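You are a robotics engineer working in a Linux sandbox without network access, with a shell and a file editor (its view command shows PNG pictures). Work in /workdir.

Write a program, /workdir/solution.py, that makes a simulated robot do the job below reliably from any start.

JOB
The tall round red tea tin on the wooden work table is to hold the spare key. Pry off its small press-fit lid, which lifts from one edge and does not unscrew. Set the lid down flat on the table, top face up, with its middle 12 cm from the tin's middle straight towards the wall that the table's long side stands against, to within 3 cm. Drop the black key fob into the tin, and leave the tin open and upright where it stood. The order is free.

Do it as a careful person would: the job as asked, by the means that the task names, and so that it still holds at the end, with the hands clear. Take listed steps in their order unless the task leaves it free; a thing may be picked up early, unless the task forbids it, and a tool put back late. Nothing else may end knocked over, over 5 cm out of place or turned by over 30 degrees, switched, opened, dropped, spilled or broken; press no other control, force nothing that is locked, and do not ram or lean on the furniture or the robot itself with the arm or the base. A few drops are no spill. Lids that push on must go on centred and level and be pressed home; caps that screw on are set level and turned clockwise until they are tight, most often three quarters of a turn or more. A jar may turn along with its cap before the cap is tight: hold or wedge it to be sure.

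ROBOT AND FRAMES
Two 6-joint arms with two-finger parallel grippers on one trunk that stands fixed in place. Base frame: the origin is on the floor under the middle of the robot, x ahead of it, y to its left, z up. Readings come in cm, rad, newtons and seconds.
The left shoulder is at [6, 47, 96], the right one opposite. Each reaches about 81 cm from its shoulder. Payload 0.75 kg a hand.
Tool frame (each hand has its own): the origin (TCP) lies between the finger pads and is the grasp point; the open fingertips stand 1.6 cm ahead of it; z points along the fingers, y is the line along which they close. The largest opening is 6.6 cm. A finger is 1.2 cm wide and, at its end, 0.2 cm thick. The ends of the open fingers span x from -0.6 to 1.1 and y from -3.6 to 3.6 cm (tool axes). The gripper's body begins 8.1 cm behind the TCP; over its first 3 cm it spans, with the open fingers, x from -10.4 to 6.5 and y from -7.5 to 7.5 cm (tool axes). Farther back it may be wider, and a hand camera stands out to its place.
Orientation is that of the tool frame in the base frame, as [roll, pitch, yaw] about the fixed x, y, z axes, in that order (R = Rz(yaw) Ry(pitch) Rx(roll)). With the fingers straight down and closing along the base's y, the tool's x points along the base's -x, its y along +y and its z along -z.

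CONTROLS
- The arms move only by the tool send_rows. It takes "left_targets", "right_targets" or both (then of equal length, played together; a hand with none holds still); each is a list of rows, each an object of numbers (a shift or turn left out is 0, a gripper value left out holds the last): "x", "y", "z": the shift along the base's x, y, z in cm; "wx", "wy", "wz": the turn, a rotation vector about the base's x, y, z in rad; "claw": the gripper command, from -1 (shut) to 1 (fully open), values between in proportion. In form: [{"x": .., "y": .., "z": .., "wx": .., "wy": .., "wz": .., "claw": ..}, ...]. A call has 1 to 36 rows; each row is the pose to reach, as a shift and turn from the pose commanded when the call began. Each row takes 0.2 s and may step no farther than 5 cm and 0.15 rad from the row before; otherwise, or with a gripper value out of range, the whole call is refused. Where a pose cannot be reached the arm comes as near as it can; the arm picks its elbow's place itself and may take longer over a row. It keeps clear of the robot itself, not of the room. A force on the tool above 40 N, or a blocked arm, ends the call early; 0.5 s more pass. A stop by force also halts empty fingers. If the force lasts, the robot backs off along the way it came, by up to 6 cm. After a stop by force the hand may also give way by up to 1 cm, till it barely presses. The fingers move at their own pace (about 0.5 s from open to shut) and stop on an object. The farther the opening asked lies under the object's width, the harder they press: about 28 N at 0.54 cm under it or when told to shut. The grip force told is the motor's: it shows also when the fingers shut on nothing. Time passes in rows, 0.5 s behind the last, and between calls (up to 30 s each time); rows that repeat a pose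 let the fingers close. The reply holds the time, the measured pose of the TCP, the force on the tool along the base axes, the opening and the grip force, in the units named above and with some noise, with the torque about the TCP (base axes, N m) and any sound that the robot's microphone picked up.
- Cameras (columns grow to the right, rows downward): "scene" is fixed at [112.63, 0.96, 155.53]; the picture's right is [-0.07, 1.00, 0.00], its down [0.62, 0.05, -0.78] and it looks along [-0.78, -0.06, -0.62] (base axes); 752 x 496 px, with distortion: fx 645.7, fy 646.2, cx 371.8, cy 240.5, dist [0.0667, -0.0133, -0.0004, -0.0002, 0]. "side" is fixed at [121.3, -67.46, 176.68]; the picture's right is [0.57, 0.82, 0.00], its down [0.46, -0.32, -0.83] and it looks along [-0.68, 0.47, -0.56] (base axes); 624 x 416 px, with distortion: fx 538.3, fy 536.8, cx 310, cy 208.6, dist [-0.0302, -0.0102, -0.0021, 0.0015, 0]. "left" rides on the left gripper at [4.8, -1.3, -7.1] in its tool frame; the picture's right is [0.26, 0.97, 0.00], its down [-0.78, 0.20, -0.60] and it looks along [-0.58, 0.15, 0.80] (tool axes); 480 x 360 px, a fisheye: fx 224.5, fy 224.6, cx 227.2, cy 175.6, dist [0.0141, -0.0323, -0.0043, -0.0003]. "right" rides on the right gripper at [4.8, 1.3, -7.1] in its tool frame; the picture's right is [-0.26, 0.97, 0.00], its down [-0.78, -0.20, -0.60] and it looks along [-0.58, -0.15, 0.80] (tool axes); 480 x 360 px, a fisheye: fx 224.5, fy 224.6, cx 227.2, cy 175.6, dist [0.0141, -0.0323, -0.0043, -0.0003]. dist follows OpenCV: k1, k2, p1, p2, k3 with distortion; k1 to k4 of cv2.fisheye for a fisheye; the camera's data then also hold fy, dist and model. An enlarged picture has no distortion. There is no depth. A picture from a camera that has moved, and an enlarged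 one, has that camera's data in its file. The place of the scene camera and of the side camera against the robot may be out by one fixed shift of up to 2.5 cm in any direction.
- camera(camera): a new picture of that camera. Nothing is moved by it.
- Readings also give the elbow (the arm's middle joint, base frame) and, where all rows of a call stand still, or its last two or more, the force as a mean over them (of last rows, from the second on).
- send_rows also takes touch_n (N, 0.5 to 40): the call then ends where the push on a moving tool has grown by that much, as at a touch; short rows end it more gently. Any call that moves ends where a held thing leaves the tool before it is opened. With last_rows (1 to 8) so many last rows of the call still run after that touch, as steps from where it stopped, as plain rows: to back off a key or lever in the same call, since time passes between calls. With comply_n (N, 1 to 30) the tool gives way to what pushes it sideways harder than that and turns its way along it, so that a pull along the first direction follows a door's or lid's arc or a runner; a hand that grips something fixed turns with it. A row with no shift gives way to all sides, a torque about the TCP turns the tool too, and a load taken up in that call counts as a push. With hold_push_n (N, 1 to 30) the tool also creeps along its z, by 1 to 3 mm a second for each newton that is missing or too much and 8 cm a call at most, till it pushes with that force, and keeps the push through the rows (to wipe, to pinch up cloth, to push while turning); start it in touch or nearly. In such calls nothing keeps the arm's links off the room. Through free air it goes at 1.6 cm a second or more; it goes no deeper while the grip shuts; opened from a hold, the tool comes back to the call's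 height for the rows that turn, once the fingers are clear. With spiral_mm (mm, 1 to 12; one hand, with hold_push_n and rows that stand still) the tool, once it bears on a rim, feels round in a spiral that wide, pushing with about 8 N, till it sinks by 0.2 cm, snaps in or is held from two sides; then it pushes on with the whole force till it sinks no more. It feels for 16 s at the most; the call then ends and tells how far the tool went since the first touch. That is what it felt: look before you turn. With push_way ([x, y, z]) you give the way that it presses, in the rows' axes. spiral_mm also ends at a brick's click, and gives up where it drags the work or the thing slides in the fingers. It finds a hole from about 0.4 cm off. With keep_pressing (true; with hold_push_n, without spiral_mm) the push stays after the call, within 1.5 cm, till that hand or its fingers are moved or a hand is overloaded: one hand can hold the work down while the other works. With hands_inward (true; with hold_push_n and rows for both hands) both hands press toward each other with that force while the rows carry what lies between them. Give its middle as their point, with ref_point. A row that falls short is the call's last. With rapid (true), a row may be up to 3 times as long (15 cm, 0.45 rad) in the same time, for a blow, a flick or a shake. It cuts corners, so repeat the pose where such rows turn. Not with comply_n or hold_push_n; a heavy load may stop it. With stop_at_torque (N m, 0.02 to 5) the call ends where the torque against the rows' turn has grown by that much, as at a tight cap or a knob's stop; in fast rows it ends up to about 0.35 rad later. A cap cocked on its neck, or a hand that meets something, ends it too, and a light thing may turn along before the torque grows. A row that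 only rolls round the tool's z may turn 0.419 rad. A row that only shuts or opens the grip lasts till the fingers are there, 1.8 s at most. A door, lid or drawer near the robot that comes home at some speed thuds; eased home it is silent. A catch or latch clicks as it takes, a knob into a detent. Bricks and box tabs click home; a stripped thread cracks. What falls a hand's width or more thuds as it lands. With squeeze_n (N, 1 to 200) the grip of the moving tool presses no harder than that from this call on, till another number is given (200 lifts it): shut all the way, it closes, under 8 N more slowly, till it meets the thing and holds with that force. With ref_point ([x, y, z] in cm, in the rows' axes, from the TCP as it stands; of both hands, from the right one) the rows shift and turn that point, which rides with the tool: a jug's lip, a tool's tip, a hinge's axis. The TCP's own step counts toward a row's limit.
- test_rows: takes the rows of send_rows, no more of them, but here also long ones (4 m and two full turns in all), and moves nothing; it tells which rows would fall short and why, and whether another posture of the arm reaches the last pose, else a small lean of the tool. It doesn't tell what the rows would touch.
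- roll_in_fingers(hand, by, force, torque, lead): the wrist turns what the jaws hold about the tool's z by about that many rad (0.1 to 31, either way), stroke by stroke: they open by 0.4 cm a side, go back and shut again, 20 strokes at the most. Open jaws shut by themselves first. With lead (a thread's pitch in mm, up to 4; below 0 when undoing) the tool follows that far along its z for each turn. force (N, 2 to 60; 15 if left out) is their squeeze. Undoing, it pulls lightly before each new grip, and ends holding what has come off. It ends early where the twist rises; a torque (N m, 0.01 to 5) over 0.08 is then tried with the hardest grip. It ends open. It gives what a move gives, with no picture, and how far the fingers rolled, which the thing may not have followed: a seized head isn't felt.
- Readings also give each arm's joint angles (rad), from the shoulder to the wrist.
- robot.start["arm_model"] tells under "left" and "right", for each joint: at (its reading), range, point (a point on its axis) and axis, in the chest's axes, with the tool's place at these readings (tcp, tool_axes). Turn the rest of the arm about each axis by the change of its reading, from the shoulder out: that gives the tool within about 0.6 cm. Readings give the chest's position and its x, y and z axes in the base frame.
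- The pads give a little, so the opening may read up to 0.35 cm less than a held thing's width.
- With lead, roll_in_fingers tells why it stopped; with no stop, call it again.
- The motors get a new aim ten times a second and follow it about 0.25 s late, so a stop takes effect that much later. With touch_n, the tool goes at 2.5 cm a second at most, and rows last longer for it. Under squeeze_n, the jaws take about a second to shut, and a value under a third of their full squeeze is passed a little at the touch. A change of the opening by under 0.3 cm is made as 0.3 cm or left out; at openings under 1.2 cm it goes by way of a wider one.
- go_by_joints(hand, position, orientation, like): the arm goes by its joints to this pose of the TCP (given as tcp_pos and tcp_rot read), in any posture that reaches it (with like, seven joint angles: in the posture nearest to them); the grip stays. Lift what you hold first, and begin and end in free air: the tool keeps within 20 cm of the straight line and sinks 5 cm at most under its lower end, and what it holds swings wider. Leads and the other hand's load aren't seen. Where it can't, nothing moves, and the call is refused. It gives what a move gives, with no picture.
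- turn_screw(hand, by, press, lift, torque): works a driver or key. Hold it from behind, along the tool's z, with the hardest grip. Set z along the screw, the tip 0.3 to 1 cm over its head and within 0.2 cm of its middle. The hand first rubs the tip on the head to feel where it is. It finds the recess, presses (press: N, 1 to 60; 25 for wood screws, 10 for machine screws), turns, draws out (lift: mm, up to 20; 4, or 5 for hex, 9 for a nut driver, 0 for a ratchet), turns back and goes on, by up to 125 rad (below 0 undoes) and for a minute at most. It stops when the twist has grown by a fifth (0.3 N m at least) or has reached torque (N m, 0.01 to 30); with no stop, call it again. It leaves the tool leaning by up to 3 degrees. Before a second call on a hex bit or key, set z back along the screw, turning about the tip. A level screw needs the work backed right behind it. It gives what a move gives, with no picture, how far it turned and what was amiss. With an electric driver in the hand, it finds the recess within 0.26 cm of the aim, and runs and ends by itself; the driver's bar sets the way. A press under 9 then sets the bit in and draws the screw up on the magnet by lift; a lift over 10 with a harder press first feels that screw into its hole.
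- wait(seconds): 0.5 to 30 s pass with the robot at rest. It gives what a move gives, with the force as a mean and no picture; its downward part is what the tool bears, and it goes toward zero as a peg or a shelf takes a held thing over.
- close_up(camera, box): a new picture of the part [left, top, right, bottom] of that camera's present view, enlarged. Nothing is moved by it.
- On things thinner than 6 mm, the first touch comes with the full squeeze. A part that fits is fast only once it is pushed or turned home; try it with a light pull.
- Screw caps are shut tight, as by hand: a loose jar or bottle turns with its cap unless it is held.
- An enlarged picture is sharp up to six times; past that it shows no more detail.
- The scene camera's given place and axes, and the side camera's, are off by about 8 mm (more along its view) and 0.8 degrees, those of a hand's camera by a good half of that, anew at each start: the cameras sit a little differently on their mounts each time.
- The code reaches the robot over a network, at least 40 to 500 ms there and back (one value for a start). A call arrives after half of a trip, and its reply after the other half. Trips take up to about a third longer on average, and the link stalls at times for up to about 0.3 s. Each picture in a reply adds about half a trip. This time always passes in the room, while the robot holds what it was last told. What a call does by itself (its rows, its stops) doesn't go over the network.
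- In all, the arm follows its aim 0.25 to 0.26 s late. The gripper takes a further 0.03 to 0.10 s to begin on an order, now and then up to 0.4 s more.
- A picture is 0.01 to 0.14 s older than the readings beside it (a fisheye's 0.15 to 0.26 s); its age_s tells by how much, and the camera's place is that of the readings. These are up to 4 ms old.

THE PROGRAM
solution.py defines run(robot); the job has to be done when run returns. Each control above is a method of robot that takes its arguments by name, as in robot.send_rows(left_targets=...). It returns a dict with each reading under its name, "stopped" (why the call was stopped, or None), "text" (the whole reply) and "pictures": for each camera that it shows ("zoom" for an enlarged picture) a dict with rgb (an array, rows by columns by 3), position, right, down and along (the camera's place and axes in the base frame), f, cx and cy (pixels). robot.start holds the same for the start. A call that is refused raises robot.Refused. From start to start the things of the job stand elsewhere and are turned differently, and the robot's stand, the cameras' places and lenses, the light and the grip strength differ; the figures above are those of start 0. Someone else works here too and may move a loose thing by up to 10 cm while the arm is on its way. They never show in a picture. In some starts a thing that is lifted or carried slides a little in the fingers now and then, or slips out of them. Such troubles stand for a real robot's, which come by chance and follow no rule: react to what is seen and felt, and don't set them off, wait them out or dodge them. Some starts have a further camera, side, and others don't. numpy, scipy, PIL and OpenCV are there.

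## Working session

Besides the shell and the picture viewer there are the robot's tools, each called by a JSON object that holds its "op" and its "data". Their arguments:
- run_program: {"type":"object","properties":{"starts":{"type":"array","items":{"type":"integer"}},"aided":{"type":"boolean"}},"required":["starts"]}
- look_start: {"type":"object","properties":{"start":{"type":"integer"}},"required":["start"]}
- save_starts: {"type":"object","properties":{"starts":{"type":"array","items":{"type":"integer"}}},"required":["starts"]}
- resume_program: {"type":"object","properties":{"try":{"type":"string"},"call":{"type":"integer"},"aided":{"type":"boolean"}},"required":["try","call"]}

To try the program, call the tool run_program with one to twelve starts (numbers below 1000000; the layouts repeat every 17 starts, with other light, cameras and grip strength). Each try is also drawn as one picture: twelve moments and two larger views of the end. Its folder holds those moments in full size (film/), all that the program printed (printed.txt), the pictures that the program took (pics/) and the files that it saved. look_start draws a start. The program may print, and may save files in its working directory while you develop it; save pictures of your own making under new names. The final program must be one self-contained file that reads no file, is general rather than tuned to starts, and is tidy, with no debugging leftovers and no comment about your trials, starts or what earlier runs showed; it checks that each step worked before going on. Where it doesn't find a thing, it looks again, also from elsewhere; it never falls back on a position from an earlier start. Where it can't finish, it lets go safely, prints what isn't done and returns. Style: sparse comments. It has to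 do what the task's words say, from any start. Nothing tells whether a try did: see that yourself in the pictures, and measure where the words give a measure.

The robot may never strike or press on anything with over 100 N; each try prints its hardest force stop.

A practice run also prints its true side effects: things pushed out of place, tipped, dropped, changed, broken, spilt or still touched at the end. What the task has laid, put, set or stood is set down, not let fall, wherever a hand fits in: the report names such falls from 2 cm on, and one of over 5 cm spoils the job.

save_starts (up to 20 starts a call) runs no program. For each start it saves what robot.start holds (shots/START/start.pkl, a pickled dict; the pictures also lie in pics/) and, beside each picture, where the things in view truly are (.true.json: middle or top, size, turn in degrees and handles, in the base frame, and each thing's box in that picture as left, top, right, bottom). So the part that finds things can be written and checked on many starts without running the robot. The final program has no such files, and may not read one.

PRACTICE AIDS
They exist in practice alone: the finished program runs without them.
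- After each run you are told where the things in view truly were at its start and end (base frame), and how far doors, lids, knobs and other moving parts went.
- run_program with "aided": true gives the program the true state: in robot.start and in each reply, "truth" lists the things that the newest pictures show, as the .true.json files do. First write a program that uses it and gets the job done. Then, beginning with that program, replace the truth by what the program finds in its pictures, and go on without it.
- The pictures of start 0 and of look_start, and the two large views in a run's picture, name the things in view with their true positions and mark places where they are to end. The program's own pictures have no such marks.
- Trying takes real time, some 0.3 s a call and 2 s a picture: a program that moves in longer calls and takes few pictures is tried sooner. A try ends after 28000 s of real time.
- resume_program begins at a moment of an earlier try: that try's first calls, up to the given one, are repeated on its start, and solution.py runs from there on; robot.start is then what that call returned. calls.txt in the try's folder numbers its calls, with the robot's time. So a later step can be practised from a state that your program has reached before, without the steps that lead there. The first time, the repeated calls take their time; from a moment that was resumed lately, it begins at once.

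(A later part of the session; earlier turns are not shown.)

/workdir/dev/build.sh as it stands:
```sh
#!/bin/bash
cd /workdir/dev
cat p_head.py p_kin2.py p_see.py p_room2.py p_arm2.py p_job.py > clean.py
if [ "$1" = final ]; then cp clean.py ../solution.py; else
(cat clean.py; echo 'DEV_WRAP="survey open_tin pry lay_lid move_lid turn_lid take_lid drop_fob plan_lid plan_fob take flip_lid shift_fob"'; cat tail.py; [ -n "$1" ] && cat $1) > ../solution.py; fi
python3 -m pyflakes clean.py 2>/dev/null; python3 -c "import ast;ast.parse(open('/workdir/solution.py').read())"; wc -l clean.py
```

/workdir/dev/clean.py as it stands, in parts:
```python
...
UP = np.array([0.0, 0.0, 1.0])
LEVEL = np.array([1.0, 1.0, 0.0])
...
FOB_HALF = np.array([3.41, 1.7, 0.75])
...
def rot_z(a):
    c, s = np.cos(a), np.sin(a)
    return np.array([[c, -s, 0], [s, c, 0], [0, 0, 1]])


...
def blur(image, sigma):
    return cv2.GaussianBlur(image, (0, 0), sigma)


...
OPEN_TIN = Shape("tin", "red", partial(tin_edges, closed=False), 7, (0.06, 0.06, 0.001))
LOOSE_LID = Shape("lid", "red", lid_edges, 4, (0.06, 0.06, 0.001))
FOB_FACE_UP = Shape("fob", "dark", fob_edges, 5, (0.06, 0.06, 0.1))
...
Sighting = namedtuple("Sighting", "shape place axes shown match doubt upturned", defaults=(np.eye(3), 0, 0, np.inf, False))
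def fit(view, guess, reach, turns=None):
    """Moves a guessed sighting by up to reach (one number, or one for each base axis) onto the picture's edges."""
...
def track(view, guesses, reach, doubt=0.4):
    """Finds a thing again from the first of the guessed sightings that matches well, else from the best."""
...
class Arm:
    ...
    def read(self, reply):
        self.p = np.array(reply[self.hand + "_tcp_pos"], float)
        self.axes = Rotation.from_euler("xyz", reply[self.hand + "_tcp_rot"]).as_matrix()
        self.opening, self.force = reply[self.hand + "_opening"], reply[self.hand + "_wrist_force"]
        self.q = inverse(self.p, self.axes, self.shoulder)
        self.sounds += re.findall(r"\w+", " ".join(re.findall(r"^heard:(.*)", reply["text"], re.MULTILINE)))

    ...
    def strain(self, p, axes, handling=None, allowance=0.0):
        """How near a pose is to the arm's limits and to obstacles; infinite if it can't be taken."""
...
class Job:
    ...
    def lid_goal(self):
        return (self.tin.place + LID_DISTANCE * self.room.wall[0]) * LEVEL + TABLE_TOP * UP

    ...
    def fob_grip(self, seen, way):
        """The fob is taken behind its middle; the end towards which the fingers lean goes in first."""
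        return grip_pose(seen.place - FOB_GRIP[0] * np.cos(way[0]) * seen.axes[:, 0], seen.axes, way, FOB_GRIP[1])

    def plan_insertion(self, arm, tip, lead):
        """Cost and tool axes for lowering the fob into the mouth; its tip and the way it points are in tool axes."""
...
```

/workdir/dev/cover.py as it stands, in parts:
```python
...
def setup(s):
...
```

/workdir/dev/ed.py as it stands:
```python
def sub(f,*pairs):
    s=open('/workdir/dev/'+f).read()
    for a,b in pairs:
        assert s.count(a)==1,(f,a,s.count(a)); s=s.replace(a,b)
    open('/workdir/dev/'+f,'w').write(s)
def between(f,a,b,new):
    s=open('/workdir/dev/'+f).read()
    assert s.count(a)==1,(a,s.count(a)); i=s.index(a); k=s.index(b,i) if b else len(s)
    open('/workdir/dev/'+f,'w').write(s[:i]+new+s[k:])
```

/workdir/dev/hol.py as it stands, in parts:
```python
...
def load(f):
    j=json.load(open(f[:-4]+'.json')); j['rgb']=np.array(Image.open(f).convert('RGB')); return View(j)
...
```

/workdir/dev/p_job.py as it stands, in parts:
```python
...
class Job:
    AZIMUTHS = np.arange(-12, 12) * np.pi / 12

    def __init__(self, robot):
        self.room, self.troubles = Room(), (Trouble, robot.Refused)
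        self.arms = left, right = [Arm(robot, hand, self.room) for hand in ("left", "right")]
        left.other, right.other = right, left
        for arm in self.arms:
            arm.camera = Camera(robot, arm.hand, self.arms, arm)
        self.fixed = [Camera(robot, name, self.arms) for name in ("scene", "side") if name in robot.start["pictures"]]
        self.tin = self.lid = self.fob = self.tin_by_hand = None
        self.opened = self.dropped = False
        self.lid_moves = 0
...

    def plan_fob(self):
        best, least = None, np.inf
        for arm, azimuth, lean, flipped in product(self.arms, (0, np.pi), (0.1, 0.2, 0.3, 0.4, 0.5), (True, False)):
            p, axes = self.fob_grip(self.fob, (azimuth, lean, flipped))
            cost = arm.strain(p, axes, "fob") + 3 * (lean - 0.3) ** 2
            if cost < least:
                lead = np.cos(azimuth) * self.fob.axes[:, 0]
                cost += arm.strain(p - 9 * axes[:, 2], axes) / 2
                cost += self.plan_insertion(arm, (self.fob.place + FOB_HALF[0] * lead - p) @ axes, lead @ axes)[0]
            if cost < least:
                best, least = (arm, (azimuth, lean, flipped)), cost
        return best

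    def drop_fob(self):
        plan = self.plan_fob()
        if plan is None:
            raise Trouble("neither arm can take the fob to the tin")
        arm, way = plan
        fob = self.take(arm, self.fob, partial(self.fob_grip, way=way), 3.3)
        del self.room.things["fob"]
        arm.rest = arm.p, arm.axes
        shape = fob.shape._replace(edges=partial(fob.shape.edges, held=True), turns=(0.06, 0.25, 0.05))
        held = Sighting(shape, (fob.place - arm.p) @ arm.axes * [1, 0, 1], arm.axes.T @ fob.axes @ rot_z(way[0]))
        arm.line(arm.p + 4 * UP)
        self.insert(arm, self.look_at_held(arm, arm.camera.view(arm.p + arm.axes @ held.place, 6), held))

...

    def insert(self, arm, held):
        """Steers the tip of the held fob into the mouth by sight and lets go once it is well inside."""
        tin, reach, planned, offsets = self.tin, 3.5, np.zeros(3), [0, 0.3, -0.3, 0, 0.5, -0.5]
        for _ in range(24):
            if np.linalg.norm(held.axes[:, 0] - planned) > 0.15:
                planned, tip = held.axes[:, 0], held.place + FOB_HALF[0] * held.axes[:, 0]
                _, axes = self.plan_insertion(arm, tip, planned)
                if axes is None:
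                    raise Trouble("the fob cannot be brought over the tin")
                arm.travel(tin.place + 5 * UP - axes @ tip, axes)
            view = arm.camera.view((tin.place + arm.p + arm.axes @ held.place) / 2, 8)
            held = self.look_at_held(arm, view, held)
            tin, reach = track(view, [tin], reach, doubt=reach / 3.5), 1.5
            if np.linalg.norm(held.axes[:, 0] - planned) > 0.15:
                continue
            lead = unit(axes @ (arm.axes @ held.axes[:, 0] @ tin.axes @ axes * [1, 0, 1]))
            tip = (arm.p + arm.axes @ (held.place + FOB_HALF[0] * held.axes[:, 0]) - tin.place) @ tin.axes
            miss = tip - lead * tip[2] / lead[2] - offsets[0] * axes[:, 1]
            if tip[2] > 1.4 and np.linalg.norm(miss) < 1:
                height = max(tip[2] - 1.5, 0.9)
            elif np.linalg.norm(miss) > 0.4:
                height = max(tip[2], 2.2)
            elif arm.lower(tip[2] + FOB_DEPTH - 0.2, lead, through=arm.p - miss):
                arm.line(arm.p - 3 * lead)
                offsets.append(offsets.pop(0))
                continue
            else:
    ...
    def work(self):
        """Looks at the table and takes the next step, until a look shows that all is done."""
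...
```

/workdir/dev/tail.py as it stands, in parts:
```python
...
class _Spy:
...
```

View /workdir/pics/t.png

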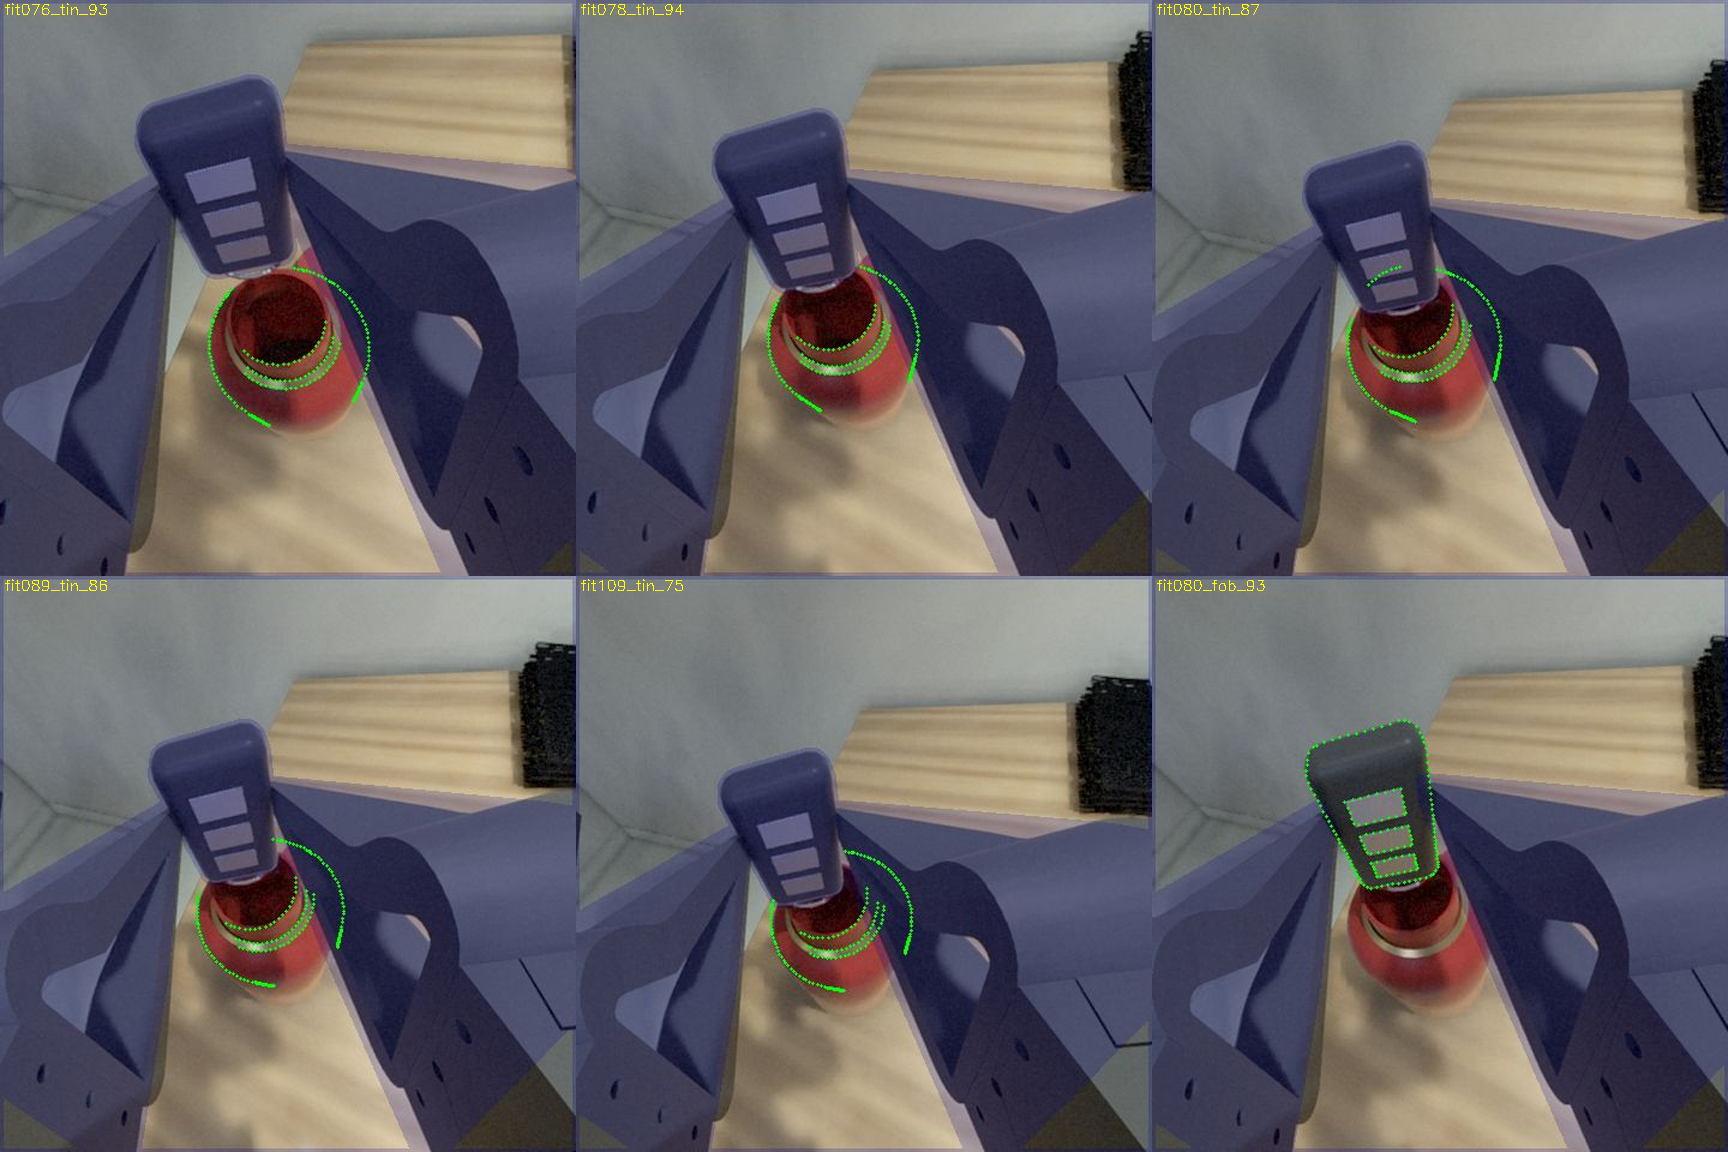

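```bash
cd /workdir/dev; python3 - <<'E'
from ed import *
sub('p_job.py',
('''        tin, reach, planned, offsets = self.tin, 3.5, np.zeros(3), [0, 0.3, -0.3, 0, 0.5, -0.5]
''','''        tin, reach, planned = self.tin._replace(doubt=np.inf), 3.5, np.zeros(3)
        offsets = [(0, 0), (0.3, 0), (-0.3, 0), (0, 0.5), (0, -0.5), (0.5, 0), (-0.5, 0)]
'''),
('''            tin, reach = track(view, [tin], reach, doubt=reach / 3.5), 1.5
''','''            tin, reach = self.look_at_mouth(view, tin, reach), 1.5
'''),
('''offsets[0] * axes[:, 1]
''','''offsets[0] @ np.array([axes[:, 1], np.cross(axes[:, 1], UP)])
'''),
('''    def insert(self, arm, held):''','''    def look_at_mouth(self, view, tin, reach):
        """Finds the tin again. If fingers and fob hide much of it, its height and tilt stay as seen before."""
        seen = track(view, [tin], reach, doubt=1.0)
        if seen.doubt < max(tin.doubt, 0.1):
            return seen
        return fit(view, tin, (reach, reach, 0.2), (0.01, 0.01, 0.001))._replace(doubt=tin.doubt)

    def insert(self, arm, held):'''))
E
./build.sh; cat > off61.py <<'E'
from hol import *
d='/workdir/runs/023_start61'
zs=sorted(glob.glob(d+'/pics/*_zoom.png')); k=-1; tin=None
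np.set_printoptions(precision=2,suppress=True)
lines=open(d+'/log.txt').read().split('\n')
last=None
for l in lines:
    k+='pic close_up' in l
    m=re.match(r'\s*(\d+)\s+\S+\s+fit tin \[([^\]]*)\]',l)
    if m and 76<=int(m[1])<=135 and last!=k:
        last=k
        v=load(zs[k]); ov=cv2.imread(glob.glob(d+'/fit%03d_tin*'%int(m[1]))[0]).astype(float)
        ref=255*(v.rgb[:,:,::-1]/255)**.6
        v.free=(blur((ov-ref)[...,0]-(ov-ref)[...,2],2)<15).astype(np.uint8)*v.free
        if tin is None: tin=Sighting(OPEN_TIN,np.array(m[2].split(),float))
        tin=Job.look_at_mouth(None,v,tin,1.5); print(m[1],m[2],'|',tin.place,tin.axes[:,2],round(tin.doubt,2),round(tin.match,2))
E
python3 off61.py
```

```text
1086 clean.py
76 56.66  2.16 96.52 | [57.12  2.48 96.32] [-0.03 -0.02  1.  ] 0.12 0.94
78 56.6   2.17 96.62 | [57.07  2.53 96.34] [-0.03 -0.02  1.  ] 0.12 0.95
80 56.47  1.93 97.3  | [57.1   2.54 96.38] [-0.02 -0.01  1.  ] 0.12 0.91
89 56.42  1.84 97.76 | [57.16  2.57 96.4 ] [-0.02 -0.02  1.  ] 0.12 0.9
91 56.37  1.87 97.47 | [57.13  2.56 96.41] [-0.02 -0.01  1.  ] 0.12 0.91
93 56.36  1.64 98.12 | [57.14  2.58 96.41] [-0.02 -0.02  1.  ] 0.12 0.94
105 56.34  1.71 97.81 | [57.11  2.58 96.44] [-0.02 -0.01  1.  ] 0.12 0.92
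107 56.36  1.77 98.07 | [57.21  2.58 96.43] [-0.03 -0.02  1.  ] 0.12 0.93
109 56.22  1.55 98.55 | [57.15  2.6  96.44] [-0.02 -0.02  1.  ] 0.12 0.91
121 56.19  1.42 98.87 | [57.13  2.6  96.45] [-0.02 -0.02  1.  ] 0.12 0.93
132 56.22  1.5  98.37 | [57.12  2.6  96.45] [-0.03 -0.02  1.  ] 0.12 0.91
```

```bash
cd /workdir/dev; cat cover.py; nproc
```

```text
import sys,json,glob,pickle,numpy as np
sys.path.insert(0,'/workdir/dev')
from clean import *
from multiprocessing import Pool
class R: Refused=KeyError
def setup(s):
    r=R(); r.start=pickle.load(open(f'/workdir/shots/{s}/start.pkl','rb'))
    th={}
    for f in glob.glob(f'/workdir/shots/{s}/pics/*.true.json'):
        for t in json.load(open(f))['things']: th[t['name']]=t
    j=Job(r)
    for a in j.arms:
        a.p,a.axes=a.home; a.q=inverse(a.p,a.axes,a.shoulder)
    tb=th['work table']; n=rot_z(np.radians(tb['yaw']))@[0,-1,0]
    j.room.wall=(n,np.dot(n,tb['top'])+26)
    return j,np.array(th['round red tea caddy']['centre']),np.array(th['key fob']['centre']),np.radians(th['key fob']['yaw'])
def one(s):
    j,T,F,yaw=setup(s); rng=np.random.default_rng(s); out=[]
    for k in range(24):
        t,f,y=T.copy(),F.copy(),yaw
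        a=rng.uniform(0,6.283); d=rng.uniform(3,10)*np.array([np.cos(a),np.sin(a),0])
        if k%2: t+=d
        else: f+=d; y+=rng.normal()*0.5
        ax=rot_z(y); pts=f+np.outer([-3,0,3],ax[:,0])
        if np.linalg.norm((pts-t)[:,:2],axis=1).min()<6.6 or min(t[0]-3,f[0])<24: continue
        j.tin=Sighting(CLOSED_TIN,t*LEVEL+96.6*UP); j.fob=Sighting(FOB_FACE_UP,f,ax)
        j.room.things={'tin':j.tin,'fob':j.fob}
        try: j.plan_lid(j.tin.place+LID_SEAT*UP,'tin',j.lid_goal()); l=1
        except Trouble: l=0
        j.room.things['lid']=Sighting(LOOSE_LID,j.lid_goal())
        p=j.plan_fob() is not None
        out.append((s,k%2,l,p,t[:2].round(),f[:2].round(),round(np.degrees(y)),round(np.linalg.norm((f-t)[:2]),1)))
    return out
if __name__=='__main__':
    res=sum(Pool().map(one,range(17)),[])
    for m in (0,1):
        r=[x for x in res if x[1]==m]; print('moved',['fob','tin'][m],len(r),'lid ok',sum(x[2] for x in r),'fob ok',sum(x[3] for x in r))
    for x in res:
        if not(x[2] and x[3]): print(x)
2
```

```bash
cd /workdir/dev; cat > cover2.py <<'E'
from cover import *
import time
def plan(self,azs,leans):
    for arm, azimuth, lean, flipped in product(self.arms, azs, leans, (True, False)):
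        p, axes = self.fob_grip(self.fob, (azimuth, lean, flipped))
        cost = arm.strain(p, axes, "fob")
        if cost < np.inf:
            lead = self.fob.axes @ rot_z(azimuth)[:, 0]
            cost += arm.strain(p - 9 * axes[:, 2], axes) / 2
            if cost<np.inf and self.plan_insertion(arm, (self.fob.place + FOB_HALF[0] * lead - p) @ axes * [1,0,1], lead @ axes)[0]<np.inf: return True
    return False
def grippable(self,azs,leans):
    for arm, azimuth, lean, flipped in product(self.arms, azs, leans, (True, False)):
        p, axes = self.fob_grip(self.fob, (azimuth, lean, flipped))
        if arm.strain(p, axes, "fob")+arm.strain(p - 9 * axes[:, 2], axes)<np.inf: return True
    return False
A=(0,np.pi); B=A+(.5,-.5,np.pi+.5,np.pi-.5); L1=(.1,.2,.3,.4,.5); L2=L1+(.65,.8)
def one(s):
    j,T,F,yaw=setup(s); rng=np.random.default_rng(s); out=[]
    for k in range(30):
        t,f,y=T.copy(),F.copy(),yaw
        a=rng.uniform(0,6.283); d=rng.uniform(3,10)*np.array([np.cos(a),np.sin(a),0])
        if k%3==1: t+=d
        elif k%3==0: f+=d; y+=rng.normal()*0.5
        else: f=F+(T-F)*LEVEL*rng.uniform(0,1.1)+rng.normal(size=3)*4*LEVEL; y=rng.uniform(0,3.14)
        ax=rot_z(y); pts=f+np.outer([-2,0,2],ax[:,0])
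        if np.linalg.norm((pts-t)[:,:2],axis=1).min()<6.2 or min(t[0]-3,f[0])<24: continue
        j.tin=Sighting(OPEN_TIN,t*LEVEL+96.6*UP); j.fob=Sighting(FOB_FACE_UP,f,ax)
        j.room.things={'tin':j.tin,'fob':j.fob,'lid':Sighting(LOOSE_LID,j.lid_goal())}
        a=plan(j,A,L1); b=a or plan(j,B,L1); c=b or plan(j,B,L2); g=c or grippable(j,B,L2)
        out.append((s,k%3,a,b,c,g,t[:2].round(),f[:2].round(),round(np.degrees(y)),round(np.linalg.norm((f-t)[:2]),1)))
    return out
if __name__=='__main__':
    res=sum(Pool().map(one,range(17)),[])
    for m in (0,1,2):
        r=[x for x in res if x[1]==m]; print(['fob moved','tin moved','slipped'][m],len(r),[sum(x[k] for x in r) for k in (2,3,4,5)])
    for x in res:
        if not x[4]: print(x)
E
time python3 cover2.py
```

```text
fob moved 157 [145, 148, 152, 155]
tin moved 163 [149, 160, 160, 160]
slipped 102 [81, 90, 90, 92]
(0, 2, False, False, False, False, array([56., 18.]), array([51., 14.]), 116, np.float64(6.2))
(0, 0, False, False, False, False, array([56., 18.]), array([55.,  5.]), -53, np.float64(12.4))
(0, 2, False, False, False, False, array([56., 18.]), array([59., 10.]), 167, np.float64(8.7))
(0, 2, False, False, False, False, array([56., 18.]), array([53.,  8.]), 132, np.float64(10.6))
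(0, 2, False, False, False, False, array([56., 18.]), array([56.,  6.]), 132, np.float64(12.0))
(0, 2, False, False, False, True, array([56., 18.]), array([53.,  5.]), 77, np.float64(12.9))
(1, 2, False, False, False, True, array([56., 12.]), array([53.,  4.]), 87, np.float64(8.5))
(2, 1, False, False, False, False, array([36.,  5.]), array([35., -3.]), 172, np.float64(7.9))
(5, 2, False, False, False, False, array([53.,  9.]), array([59., 12.]), 121, np.float64(6.5))
(5, 1, False, False, False, False, array([50.,  6.]), array([48., -0.]), 17, np.float64(7.0))
(8, 2, False, False, False, False, array([39., 19.]), array([46., 17.]), 46, np.float64(7.3))
(9, 2, False, False, False, False, array([42., 14.]), array([45.,  4.]), 171, np.float64(10.8))
(10, 2, False, False, False, False, array([56.,  3.]), array([55., -6.]), 150, np.float64(8.2))
(11, 0, False, False, False, False, array([44., 21.]), array([59.,  6.]), 93, np.float64(21.3))
(11, 2, False, False, False, False, array([44., 21.]), array([37., 17.]), 125, np.float64(7.5))
(11, 0, False, False, False, True, array([44., 21.]), array([54.,  4.]), 65, np.float64(19.4))
(12, 0, False, False, False, True, array([62., 17.]), array([ 54., -10.]), 23, np.float64(27.9))
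(12, 0, False, False, False, True, array([62., 17.]), array([ 47., -12.]), 3, np.float64(33.0))
(13, 1, False, False, False, False, array([30.,  7.]), array([35.,  1.]), -152, np.float64(7.1))
(14, 2, False, False, False, False, array([42., 26.]), array([45., 19.]), 11, np.float64(6.9))
real	0m11.499s
user	0m21.033s
sys	0m0.181s
```

```bash
cd /workdir/dev; python3 - <<'E'
from ed import *
between('p_job.py','    def plan_fob(self):','    def drop_fob(self):','''    def plan_fob(self):
        """The best arm and way to grip the fob. Gripped askew, it lines up between the pads as they shut."""
        best, least = None, np.inf
        for skew, lean, arm, end, flipped in product(self.SKEWS, self.LEANS, self.arms, (0, np.pi), (True, False)):
            way = end + skew, lean, flipped
            p, axes = self.fob_grip(self.fob, way)
            cost = 20 * skew ** 2 + 3 * (lean - 0.3) ** 2 + 30 * max(lean - 0.5, 0)
            if cost < least:
                cost += arm.strain(p, axes, "fob") + arm.strain(p - 9 * axes[:, 2], axes) / 2
            if cost < least:
                lead = self.fob.axes @ rot_z(way[0])[:, 0]
                cost += self.plan_insertion(arm, (self.fob.place + FOB_HALF[0] * lead - p) @ axes * [1, 0, 1], lead @ axes)[0]
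            if cost < least:
                best, least = (arm, way), cost
        return best

''')
sub('p_job.py',('''    AZIMUTHS = np.arange(-12, 12) * np.pi / 12
''','''    AZIMUTHS = np.arange(-12, 12) * np.pi / 12
    SKEWS = 0, 0.35, -0.35, 0.65, -0.65
    LEANS = 0.1, 0.2, 0.3, 0.4, 0.5, 0.65, 0.8
'''))
E
cat > x.py <<'E'

def run(robot):
    k=int(abs(robot.start["left_wrist_force"][0]*10+robot.start["right_wrist_torque"][1]*100))%3
    Job.SKEWS,Job.LEANS=[((.35,-.35),Job.LEANS),((.65,-.65),Job.LEANS),((0,),(.8,))][k]
    print("variant",k)
    Job(_Spy(robot)).work()
E
./build.sh x.py
```

```text
1091 clean.py
```

{"op": "run_program", "data": {"starts": [61,66,67,68,69,70], "aided": true}}

```text
start 61: the program ran to its end; ended at 719 s after 410 calls; force stops 0; side effects: none; picture: runs/024_start61/film.png
truly, at the start (base frame, cm): round red tea caddy middle [55.8, 2.6, 87.3], turned 135.0 degrees; round red tea caddy lid middle [55.8, 2.6, 95.9], turned 135.0 degrees; work table top [117.0, -24.4, 78.0], turned 135.0 degrees; key fob middle [43.0, -17.5, 78.7], turned -4.0 degrees
truly, at the end (base frame, cm): round red tea caddy middle [55.3, 2.4, 87.3], turned 134.0 degrees; round red tea caddy lid middle [63.3, 10.1, 79.1], turned 134.0 degrees; work table top [117.0, -24.4, 78.0], turned 135.0 degrees; key fob middle [45.8, -14.8, 78.7], turned 0.0 degrees; round caddy top [55.3, 2.4, 78.4], turned 134.0 degrees
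truly, parts that move: bristles turns from -50 (shut) to 50 (open) degrees: -0.9 at the start, -0.9 to -0.9 on the way, -0.9 at the end; bristles turns from -50 (shut) to 50 (open) degrees: 0 at the start, 0 to 0 on the way, 0 at the end; left work table drawer slides from 0 (shut) to 330 (open) mm: 0 at the start, 0 to 0 on the way, 0 at the end; bristles turns from -50 (shut) to 50 (open) degrees: -0.9 at the start, -0.9 to -0.9 on the way, -0.9 at the end; bristles turns from -50 (shut) to 50 (open) degrees: 0 at the start, 0 to 0 on the way, 0 at the end; bristles turns from -50 (shut) to 50 (open) degrees: -0.9 at the start, -0.9 to -0.9 on the way, -0.9 at the end; bristles turns from -50 (shut) to 50 (open) degrees: 0 at the start, 0 to 0 on the way, 0 at the end; bristles turns from -50 (shut) to 50 (open) degrees: -0.9 at the start, -0.9 to -0.9 on the way, -0.9 at the end
variant 2
Trying again: the fob cannot be brought over the tin
Trying again: the fob cannot be brought over the tin
Trying again: the fob cannot be brought over the tin
Trying again: the fob cannot be brought over the tin
Trying again: the fob cannot be brought over the tin
Trying again: the fob cannot be brought over the tin
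Trying again: the fob cannot be brought over the tin
Not done: the fob is not in the tin

start 66: the program ran to its end; ended at 149 s after 127 calls; force stops 0; side effects: none; picture: runs/024_start66/film.png
truly, at the start (base frame, cm): round red tea caddy middle [52.8, 23.1, 87.3], turned -180.0 degrees; round red tea caddy lid middle [52.8, 23.1, 95.9], turned -180.0 degrees; work table top [100.0, 35.5, 78.0], turned -180.0 degrees; key fob middle [29.3, 6.7, 78.7], turned -79.0 degrees; round caddy top [52.8, 23.1, 78.4], turned -180.0 degrees; bristles middle [60.6, 42.4, 81.0], turned to -0.9 degrees (shut -50.0, open 50.0); bristles middle [60.6, 48.1, 81.0], turned to -0.9 degrees (shut -50.0, open 50.0); bristles middle [60.6, 53.9, 81.0], turned to -0.9 degrees (shut -50.0, open 50.0); bristles middle [60.6, 42.4, 79.0], turned to 0.0 degrees (shut -50.0, open 50.0); bristles middle [60.6, 48.1, 79.0], turned to 0.0 degrees (shut -50.0, open 50.0)
truly, at the end (base frame, cm): round red tea caddy middle [53.0, 23.4, 87.3], turned -178.0 degrees; round red tea caddy lid middle [53.1, 35.4, 79.1], turned 153.0 degrees; work table top [100.0, 35.5, 78.0], turned -180.0 degrees; key fob middle [53.2, 23.2, 81.3], turned -63.0 degrees; round caddy top [53.0, 23.4, 78.4], turned -178.0 degrees
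truly, parts that move: bristles turns from -50 (shut) to 50 (open) degrees: -0.9 at the start, -0.9 to -0.9 on the way, -0.9 at the end; bristles turns from -50 (shut) to 50 (open) degrees: -0.9 at the start, -0.9 to -0.9 on the way, -0.9 at the end; bristles turns from -50 (shut) to 50 (open) degrees: -0.9 at the start, -0.9 to -0.9 on the way, -0.9 at the end; bristles turns from -50 (shut) to 50 (open) degrees: 0 at the start, 0 to 0 on the way, 0 at the end; bristles turns from -50 (shut) to 50 (open) degrees: 0 at the start, 0 to 0 on the way, 0 at the end; bristles turns from -50 (shut) to 50 (open) degrees: 0 at the start, 0 to 0 on the way, 0 at the end; bristles turns from -50 (shut) to 50 (open) degrees: -0.9 at the start, -0.9 to -0.9 on the way, -0.9 at the end; bristles turns from -50 (shut) to 50 (open) degrees: 0 at the start, 0 to 0 on the way, 0 at the end
variant 1
Done.

start 67: the program ran to its end; ended at 131 s after 119 calls; force stops 0; side effects: none; picture: runs/024_start67/film.png
truly, at the start (base frame, cm): round red tea caddy middle [41.9, 0.5, 87.3], turned 135.0 degrees; round red tea caddy lid middle [41.9, 0.5, 95.9], turned 135.0 degrees; work table top [110.0, -31.5, 78.0], turned 135.0 degrees; key fob middle [33.9, -13.7, 78.7], turned 59.0 degrees
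truly, at the end (base frame, cm): round red tea caddy middle [42.1, 0.4, 87.3], turned 134.0 degrees; round red tea caddy lid middle [50.3, 8.8, 79.1], turned 136.0 degrees; work table top [110.0, -31.5, 78.0], turned 135.0 degrees; key fob middle [42.1, 0.7, 81.2], turned 82.0 degrees; round caddy top [42.1, 0.4, 78.4], turned 134.0 degrees
truly, parts that move: bristles turns from -50 (shut) to 50 (open) degrees: -0.9 at the start, -0.9 to -0.9 on the way, -0.9 at the end; bristles turns from -50 (shut) to 50 (open) degrees: 0 at the start, 0 to 0 on the way, 0 at the end; left work table drawer slides from 0 (shut) to 330 (open) mm: 0 at the start, 0 to 0 on the way, 0 at the end
variant 0
Done.

start 68: the program ran to its end; ended at 118 s after 107 calls; force stops 0; side effects: none; picture: runs/024_start68/film.png
truly, at the start (base frame, cm): round red tea caddy middle [55.7, 17.8, 87.3], turned -180.0 degrees; round red tea caddy lid middle [55.7, 17.8, 95.9], turned -180.0 degrees; work table top [105.0, 40.5, 78.0], turned -180.0 degrees; key fob middle [47.1, 1.0, 78.7], turned -63.0 degrees; round caddy top [55.7, 17.8, 78.4], turned -180.0 degrees
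truly, at the end (base frame, cm): round red tea caddy middle [55.9, 17.8, 87.3], turned -179.0 degrees; round red tea caddy lid middle [56.0, 29.6, 79.1], turned 148.0 degrees; work table top [105.0, 40.5, 78.0], turned -180.0 degrees; key fob middle [47.1, 1.0, 78.7], turned -63.0 degrees; round caddy top [55.9, 17.8, 78.4], turned -179.0 degrees
truly, parts that move: bristles turns from -50 (shut) to 50 (open) degrees: -0.9 at the start, -0.9 to -0.9 on the way, -0.9 at the end; bristles turns from -50 (shut) to 50 (open) degrees: 0 at the start, 0 to 0 on the way, 0 at the end; bristles turns from -50 (shut) to 50 (open) degrees: -0.9 at the start, -0.9 to -0.9 on the way, -0.9 at the end; bristles turns from -50 (shut) to 50 (open) degrees: 0 at the start, 0 to 0 on the way, 0 at the end; bristles turns from -50 (shut) to 50 (open) degrees: -0.9 at the start, -0.9 to -0.9 on the way, -0.9 at the end; left work table drawer slides from 0 (shut) to 330 (open) mm: 0 at the start, 0 to 0 on the way, 0 at the end; bristles turns from -50 (shut) to 50 (open) degrees: 0 at the start, 0 to 0 on the way, 0 at the end; bristles turns from -50 (shut) to 50 (open) degrees: -0.9 at the start, -0.9 to -0.9 on the way, -0.9 at the end
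variant 2
Trying again: neither arm can take the fob to the tin
Trying again: neither arm can take the fob to the tin
Trying again: neither arm can take the fob to the tin
Trying again: neither arm can take the fob to the tin
Trying again: neither arm can take the fob to the tin
Trying again: neither arm can take the fob to the tin
Trying again: neither arm can take the fob to the tin
Not done: the fob is not in the tin

start 69: the program ran to its end; ended at 145 s after 127 calls; force stops 0; side effects: none; picture: runs/024_start69/film.png
truly, at the start (base frame, cm): round red tea caddy middle [56.2, 12.1, 87.3], turned -180.0 degrees; round red tea caddy lid middle [56.2, 12.1, 95.9], turned -180.0 degrees; work table top [100.0, 35.5, 78.0], turned -180.0 degrees; key fob middle [35.3, 7.9, 78.7], turned 145.0 degrees
truly, at the end (base frame, cm): round red tea caddy middle [56.2, 12.2, 87.3], turned -177.0 degrees; round red tea caddy lid middle [56.7, 24.1, 79.1], turned 153.0 degrees; work table top [100.0, 35.5, 78.0], turned -180.0 degrees; key fob middle [55.5, 11.1, 83.1], turned -10.0 degrees
truly, parts that move: bristles turns from -50 (shut) to 50 (open) degrees: -0.9 at the start, -0.9 to -0.9 on the way, -0.9 at the end; bristles turns from -50 (shut) to 50 (open) degrees: 0 at the start, 0 to 0 on the way, 0 at the end; bristles turns from -50 (shut) to 50 (open) degrees: -0.9 at the start, -0.9 to -0.9 on the way, -0.9 at the end; bristles turns from -50 (shut) to 50 (open) degrees: 0 at the start, 0 to 0 on the way, 0 at the end; bristles turns from -50 (shut) to 50 (open) degrees: -0.9 at the start, -0.9 to -0.9 on the way, -0.9 at the end; bristles turns from -50 (shut) to 50 (open) degrees: 0 at the start, 0 to 0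 on the way, 0 at the end; bristles turns from -50 (shut) to 50 (open) degrees: -0.9 at the start, -0.9 to -0.9 on the way, -0.9 at the end; bristles turns from -50 (shut) to 50 (open) degrees: 0 at the start, 0 to 0 on the way, 0 at the end
variant 0
Done.

start 70: the program ran to its end; ended at 133 s after 122 calls; force stops 0; side effects: none; picture: runs/024_start70/film.png
truly, at the start (base frame, cm): round red tea caddy middle [42.1, 12.1, 87.3], turned -180.0 degrees; round red tea caddy lid middle [42.1, 12.1, 95.9], turned -180.0 degrees; work table top [100.0, 35.5, 78.0], turned -180.0 degrees; key fob middle [34.8, -3.0, 78.7], turned 172.0 degrees; round caddy top [42.1, 12.1, 78.4], turned -180.0 degrees
truly, at the end (base frame, cm): round red tea caddy middle [42.1, 12.2, 87.3], turned -179.0 degrees; round red tea caddy lid middle [41.7, 24.1, 79.1], turned 166.0 degrees; work table top [100.0, 35.5, 78.0], turned -180.0 degrees; key fob middle [43.8, 12.0, 83.1], turned -16.0 degrees; round caddy top [42.1, 12.2, 78.4], turned -179.0 degrees
truly, parts that move: bristles turns from -50 (shut) to 50 (open) degrees: -0.9 at the start, -0.9 to -0.9 on the way, -0.9 at the end; bristles turns from -50 (shut) to 50 (open) degrees: -0.9 at the start, -0.9 to -0.9 on the way, -0.9 at the end; bristles turns from -50 (shut) to 50 (open) degrees: 0 at the start, 0 to 0 on the way, 0 at the end; bristles turns from -50 (shut) to 50 (open) degrees: 0 at the start, 0 to 0 on the way, 0 at the end; bristles turns from -50 (shut) to 50 (open) degrees: -0.9 at the start, -0.9 to -0.9 on the way, -0.9 at the end; bristles turns from -50 (shut) to 50 (open) degrees: 0 at the start, 0 to 0 on the way, 0 at the end; left work table drawer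 slides from 0 (shut) to 330 (open) mm: 0 at the start, 0 to 0 on the way, 0 at the end; bristles turns from -50 (shut) to 50 (open) degrees: -0.9 at the start, -0.9 to -0.9 on the way, -0.9 at the end
variant 0
Done.
```

```bash
cd /workdir/dev; awk '/drop_fob$/{p++} p==1' ../runs/024_start61/log.txt | grep -v "  pic" | sed 's/ L\[[-0-9., ]*\] y[-0-9]* t[0-9]*//' | cut -c1-175 | head -50; for s in 66 67 69 70; do grep -A4 -E "plan_fob ->|\] -1 ->.* o [34]" ../runs/024_start$s/log.txt | grep -E "plan_fob|-1 ->|fit fob" | tail -3| cut -c1-150; done
```

```text
  70   93.8 drop_fob
  70   93.8 plan_fob
  70   93.8 plan_fob -> ('right', array([3.14, 0.8 , 0.  ])) 0.0s
  70   93.8 take
  71  103.0   rows r 12 [ 10.29   8.06 -13.68]  -> [ 39.6  -39.43 103.26] [-2.77  0.37  2.87] F [2. 0. 7.] o 6.6  
  72  106.3   rows r 12 [ -1.9   18.41 -13.29]  -> [ 37.7  -20.85  89.9 ] [-2.99  0.8   3.03] F [1. 4. 6.] o 6.6  
  73  107.8   rows r 3 [-3.87  4.4  -3.74]  -> [ 33.97 -16.63  86.28] [3.13 0.8  3.06] F [1. 3. 6.] o 6.6  
  74  107.8   fit fob [ 40.77 -18.3   78.47] moved [-0.85 -1.34 -0.23] up [-0.02  0.02  1.  ] s 1.00 m 0.66 d 0.26
  74  107.8   fit fob [ 42.35 -18.42  78.5 ] moved [ 0.73 -1.46 -0.21] up [0.01 0.02 1.  ] s 1.00 m 1.00 d 0.22
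  74  107.8   fit wood True 64 [-0.01  0.26  0.29]
  75  111.2   rows r 6 [ 4.96 -1.04 -3.82]  -> [ 38.48 -17.92  82.02] [-3.11  0.79  3.09] F [-7. -9.  6.] o 6.6  
  76  111.2   fit fob [ 42.46 -18.28  78.62] moved [0.11 0.14 0.12] up [0.01 0.03 1.  ] s 1.00 m 1.00 d 0.05
  77  113.8   rows r 3 [ 2.66 -0.22 -1.32]  -> [ 41.08 -18.15  80.63] [-3.1   0.78  3.1 ] F [-8. -9.  6.] o 6.6  
  78  113.8   fit fob [ 42.42 -18.24  78.66] moved [-0.04  0.04  0.04] up [0.01 0.03 1.  ] s 1.00 m 0.94 d 0.04
  79  115.9   rows r 1 [-0.   -0.   -0.35]  -> [ 41.18 -18.19  80.29] [-3.1   0.79  3.1 ] F [ -7. -10.   6.] o 6.6  T[55.3, 2.4, 87.3] y134 t0 F[43.0, -17.5, 78.7] y-4 t0
  80  117.0   rows r 1 [-0.01  0.   -0.36]  -> [ 41.22 -18.18  79.94] [-3.1   0.79  3.1 ] F [-8. -9.  6.] o 6.6  T[55.3, 2.4, 87.3] y134 t0 F[43.0, -17.5, 78.7] y-4 t0
  81  118.1   rows r 1 [-0.   -0.   -0.35]  -> [ 41.2  -18.17  79.76] [-3.1   0.79  3.1 ] F [-10. -11.  11.] o 6.6  T[55.3, 2.4, 87.3] y134 t0 F[43.0, -17.5, 78.7] y-4 t0
  82  119.1   rows r 1 [-0.   -0.   -0.35]  -> [ 41.25 -18.17  79.75] [-3.1   0.79  3.09] F [-13. -14.  19.] o 6.6  T[55.3, 2.4, 87.3] y134 t0 F[43.0, -17.5, 78.7] y-4 t0
  83  120.3   rows r 1 [0.28 0.42 1.6 ]  -> [ 41.29 -18.02  79.79] [-3.11  0.79  3.08] F [-2. -6. -4.] o 6.6  T[55.3, 2.4, 87.3] y134 t0 F[43.0, -17.5, 78.7] y-4 t0
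  84  121.4   rows r 1 [-0.  -0.   0.2]  -> [ 41.28 -17.98  79.81] [-3.11  0.79  3.08] F [-3. -5. -4.] o 6.6  
  85  123.1   rows r 3 [0 0 0] -1 -> [ 41.33 -17.86  79.87] [-3.12  0.79  3.08] F [ 0.  1. -0.] o 3.3  
  86  124.8   rows r 4 [-0.24 -0.58  3.77]  -> [ 41.14 -18.05  83.34] [-3.1   0.78  3.1 ] F [ 7.  9. -9.] o 3.3  T[55.3, 2.4, 87.3] y134 t0 F[42.9, -17.5, 82.3] y-5 t1
  87  124.8   fit fob [ 42.12 -18.15  82.21] moved [-0.12  0.01  0.09] up [0.02 0.04 1.  ] s 0.81 m 0.85 d 0.05
  88  129.1   rows r 12 [ 8.56 11.27 16.3 ]  -> [ 49.99  -6.76 100.43] [-3.09  0.84  3.06] F [-14. -20.  -5.] o 3.28  T[55.3, 2.4, 87.3] y134 t0 F[52.1, -6.5, 99.5] y-7 t0
  89  132.4   rows r 12 [-0.03  2.32  6.05]  -> [ 50.22  -3.92 104.32] [-2.59  0.54 -2.22] F [10. 16.  2.] o 3.28  T[55.3, 2.4, 87.3] y134 t0 F[52.1, -3.1, 103.1] y28 t29
  90  135.7   rows r 12 [0.18 1.64 1.5 ]  -> [ 50.46  -2.23 105.66] [-2.37 -0.01 -1.27] F [15. 22.  4.] o 3.28  T[55.3, 2.4, 87.3] y134 t0 F[51.9, -0.9, 104.2] y67 t62
  91  139.0   rows r 12 [0.26 1.56 1.34]  -> [ 50.68  -0.72 106.76] [-2.57 -0.63 -0.37] F [ 1.  3. -5.] o 3.28  T[55.3, 2.4, 87.3] y134 t0 F[51.9, 0.7, 105.1] y87 t91
  92  142.0   rows r 10 [ 3.48  3.   -2.64]  -> [ 53.9    2.05 106.46] [-3.1  -0.92  0.52] F [-20. -23. -10.] o 3.28  T[55.3, 2.4, 87.3] y134 t0 F[55.1, 3.4, 104.9] y42 t103
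  93  143.0   rows r 1 [-0.26 -0.05 -1.25]  -> [ 53.84   1.92 106.06] [ 3.14 -0.92  0.53] F [3. 2. 5.] o 3.28  
  94  143.0   fit fob [ 55.18   2.46 105.2 ] moved [ 0.25 -0.08 -0.03] up [-0.85 -0.49 -0.22] s 0.78 m 0.48 d 0.06
  94  143.0   fit fob [ 55.17   2.46 105.2 ] moved [ 0.25 -0.09 -0.03] up [-0.85 -0.48 -0.22] s 0.78 m 0.48 d 0.06
  94  143.0   fit fob [ 55.21   2.62 105.19] moved [ 0.14 -0.01 -0.15] up [-0.83 -0.49 -0.25] s 0.84 m 0.37 d 0.07
  94  143.0   fit fob [ 55.17   2.46 105.2 ] moved [ 0.1  -0.17 -0.14] up [-0.85 -0.49 -0.22] s 0.78 m 0.47 d 0.06
  94  143.0   fit fob [ 54.85   2.61 104.15] moved [ 0.1   0.17 -1.03] up [-0.88 -0.46  0.14] s 0.94 m 0.22 d 0.07
  94  143.0   fit fob [ 54.78   2.14 104.08] moved [ 0.03 -0.31 -1.1 ] up [-0.81 -0.49  0.31] s 0.88 m 0.30 d 0.07
  94  143.0   fit fob [ 56.24   3.25 105.45] moved [ 1.04  0.55 -0.04] up [-0.69 -0.4  -0.6 ] s 0.90 m 0.94 d 0.09
  94  143.0   fit tin [55.59  1.5  96.02] moved [ 0.21 -1.4  -0.58] up [0.   0.04 1.  ] s 0.80 m 0.94 d 0.10
  94  143.0 drop_fob TROUBLE the fob cannot be brought over the tin
  94  143.0 set_down
  95  149.2   rows r 12 [-2.82 -7.97  2.24]  -> [ 51.26  -5.77 105.68] [-2.56 -0.62 -0.48] F [17. 19.  4.] o 3.28  
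  96  152.4   rows r 12 [-2.95 -3.22 -3.19]  -> [ 48.28  -9.08 103.  ] [-2.38 -0.02 -1.38] F [14. 17.  1.] o 3.28  
  97  155.7   rows r 12 [-2.74 -3.25 -2.98]  -> [ 45.43 -12.36 100.32] [-2.57  0.56 -2.27] F [13. 15. -1.] o 3.28  
  98  159.0   rows r 12 [-2.15 -3.61 -8.82]  -> [ 43.   -16.19  93.59] [-3.11  0.83  3.05] F [2. 2. 6.] o 3.28  
  99  160.6   rows r 4 [-1.85 -1.89 -8.64]  -> [ 41.28 -18.06  85.05] [-3.13  0.8   3.07] F [2. 3. 5.] o 3.28  
 100  162.1   rows r 3 [ 0.33  0.61 -3.23]  -> [ 41.18 -17.94  81.37] [-3.12  0.79  3.08] F [ -7. -10.   5.] o 3.28  
 101  163.2   rows r 1 [-0.   -0.   -0.35]  -> [ 41.22 -17.91  81.06] [-3.12  0.79  3.08] F [-6. -9.  6.] o 3.28  T[55.3, 2.4, 87.3] y134 t0 F[43.2, -17.3, 79.7] y-4 t2
 102  164.3   rows r 1 [-0.   -0.   -0.35]  -> [ 41.24 -17.93  80.77] [-3.12  0.79  3.08] F [-7. -8.  5.] o 3.28  T[55.3, 2.4, 87.3] y134 t0 F[43.3, -17.3, 79.4] y-4 t2
 103  165.4   rows r 1 [-0.   -0.   -0.35]  -> [ 41.26 -17.89  80.41] [-3.12  0.79  3.09] F [-7. -8.  6.] o 3.28  T[55.3, 2.4, 87.3] y134 t0 F[43.3, -17.3, 79.0] y-4 t2
 104  166.6   rows r 1 [-0.   -0.   -0.35]  -> [ 41.29 -17.87  80.21] [-3.12  0.8   3.08] F [-5. -8.  8.] o 3.28  T[55.3, 2.4, 87.3] y134 t0 F[43.3, -17.2, 78.8] y-4 t2
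 105  167.6   rows r 1 [-0.   -0.   -0.35]  -> [ 41.41 -17.76  80.19] [-3.12  0.8   3.09] F [ -8. -11.  11.] o 3.28  T[55.3, 2.4, 87.3] y134 t0 F[43.4, -17.1, 78.8] y-4 t2
  70   70.7 plan_fob -> ('left', array([2.49, 0.4 , 0.  ])) 0.6s
  86   95.8   rows l 3 [0 0 0] -1 -> [28.79  8.42 79.53] [3.13 0.34 1.07] F [ 6. -7. -1.] o 3.3  
  88   97.3   fit fob [28.77  8.66 82.08] moved [0.22 0.4  0.18] up [-0.01 -0.05  1.  ] s 0.87 m 0.99 d 0.03
  62   64.4 plan_fob -> ('right', array([-0.35,  0.1 ,  0.  ])) 0.1s
  81   88.1   rows r 3 [0 0 0] -1 -> [ 32.77 -15.21  80.05] [ 3.08  0.09 -2.41] F [-0. -1. -2.] o 3.39  
  83   89.5   fit fob [ 33.45 -14.31  82.84] moved [-0.13  0.1   0.01] up [ 0.04 -0.06  1.  ] s 0.81 m 1.00 d 0.03
  73   73.5 plan_fob -> ('left', array([3.49, 0.2 , 0.  ])) 0.2s
  90   96.8   rows l 3 [0 0 0] -1 -> [36.22  7.5  79.85] [3.14 0.2  2.92] F [  7. -14.   1.] o 3.47  
  92   98.2   fit fob [36.66  7.33 82.36] moved [-0.17 -0.05  0.07] up [-0.01 -0.02  1.  ] s 0.85 m 0.98 d 0.03
  63   60.3 plan_fob -> ('left', array([2.79, 0.4 , 0.  ])) 0.5s
  84   88.7   rows l 3 [0 0 0] -1 -> [35.32 -2.43 79.89] [-3.12  0.36  2.66] F [  5. -10.   0.] o 3.36  
  86   90.2   fit fob [36.56 -3.58 82.91] moved [ 0.06 -0.11  0.14] up [0.04 0.04 1.  ] s 0.88 m 0.99 d 0.03
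```

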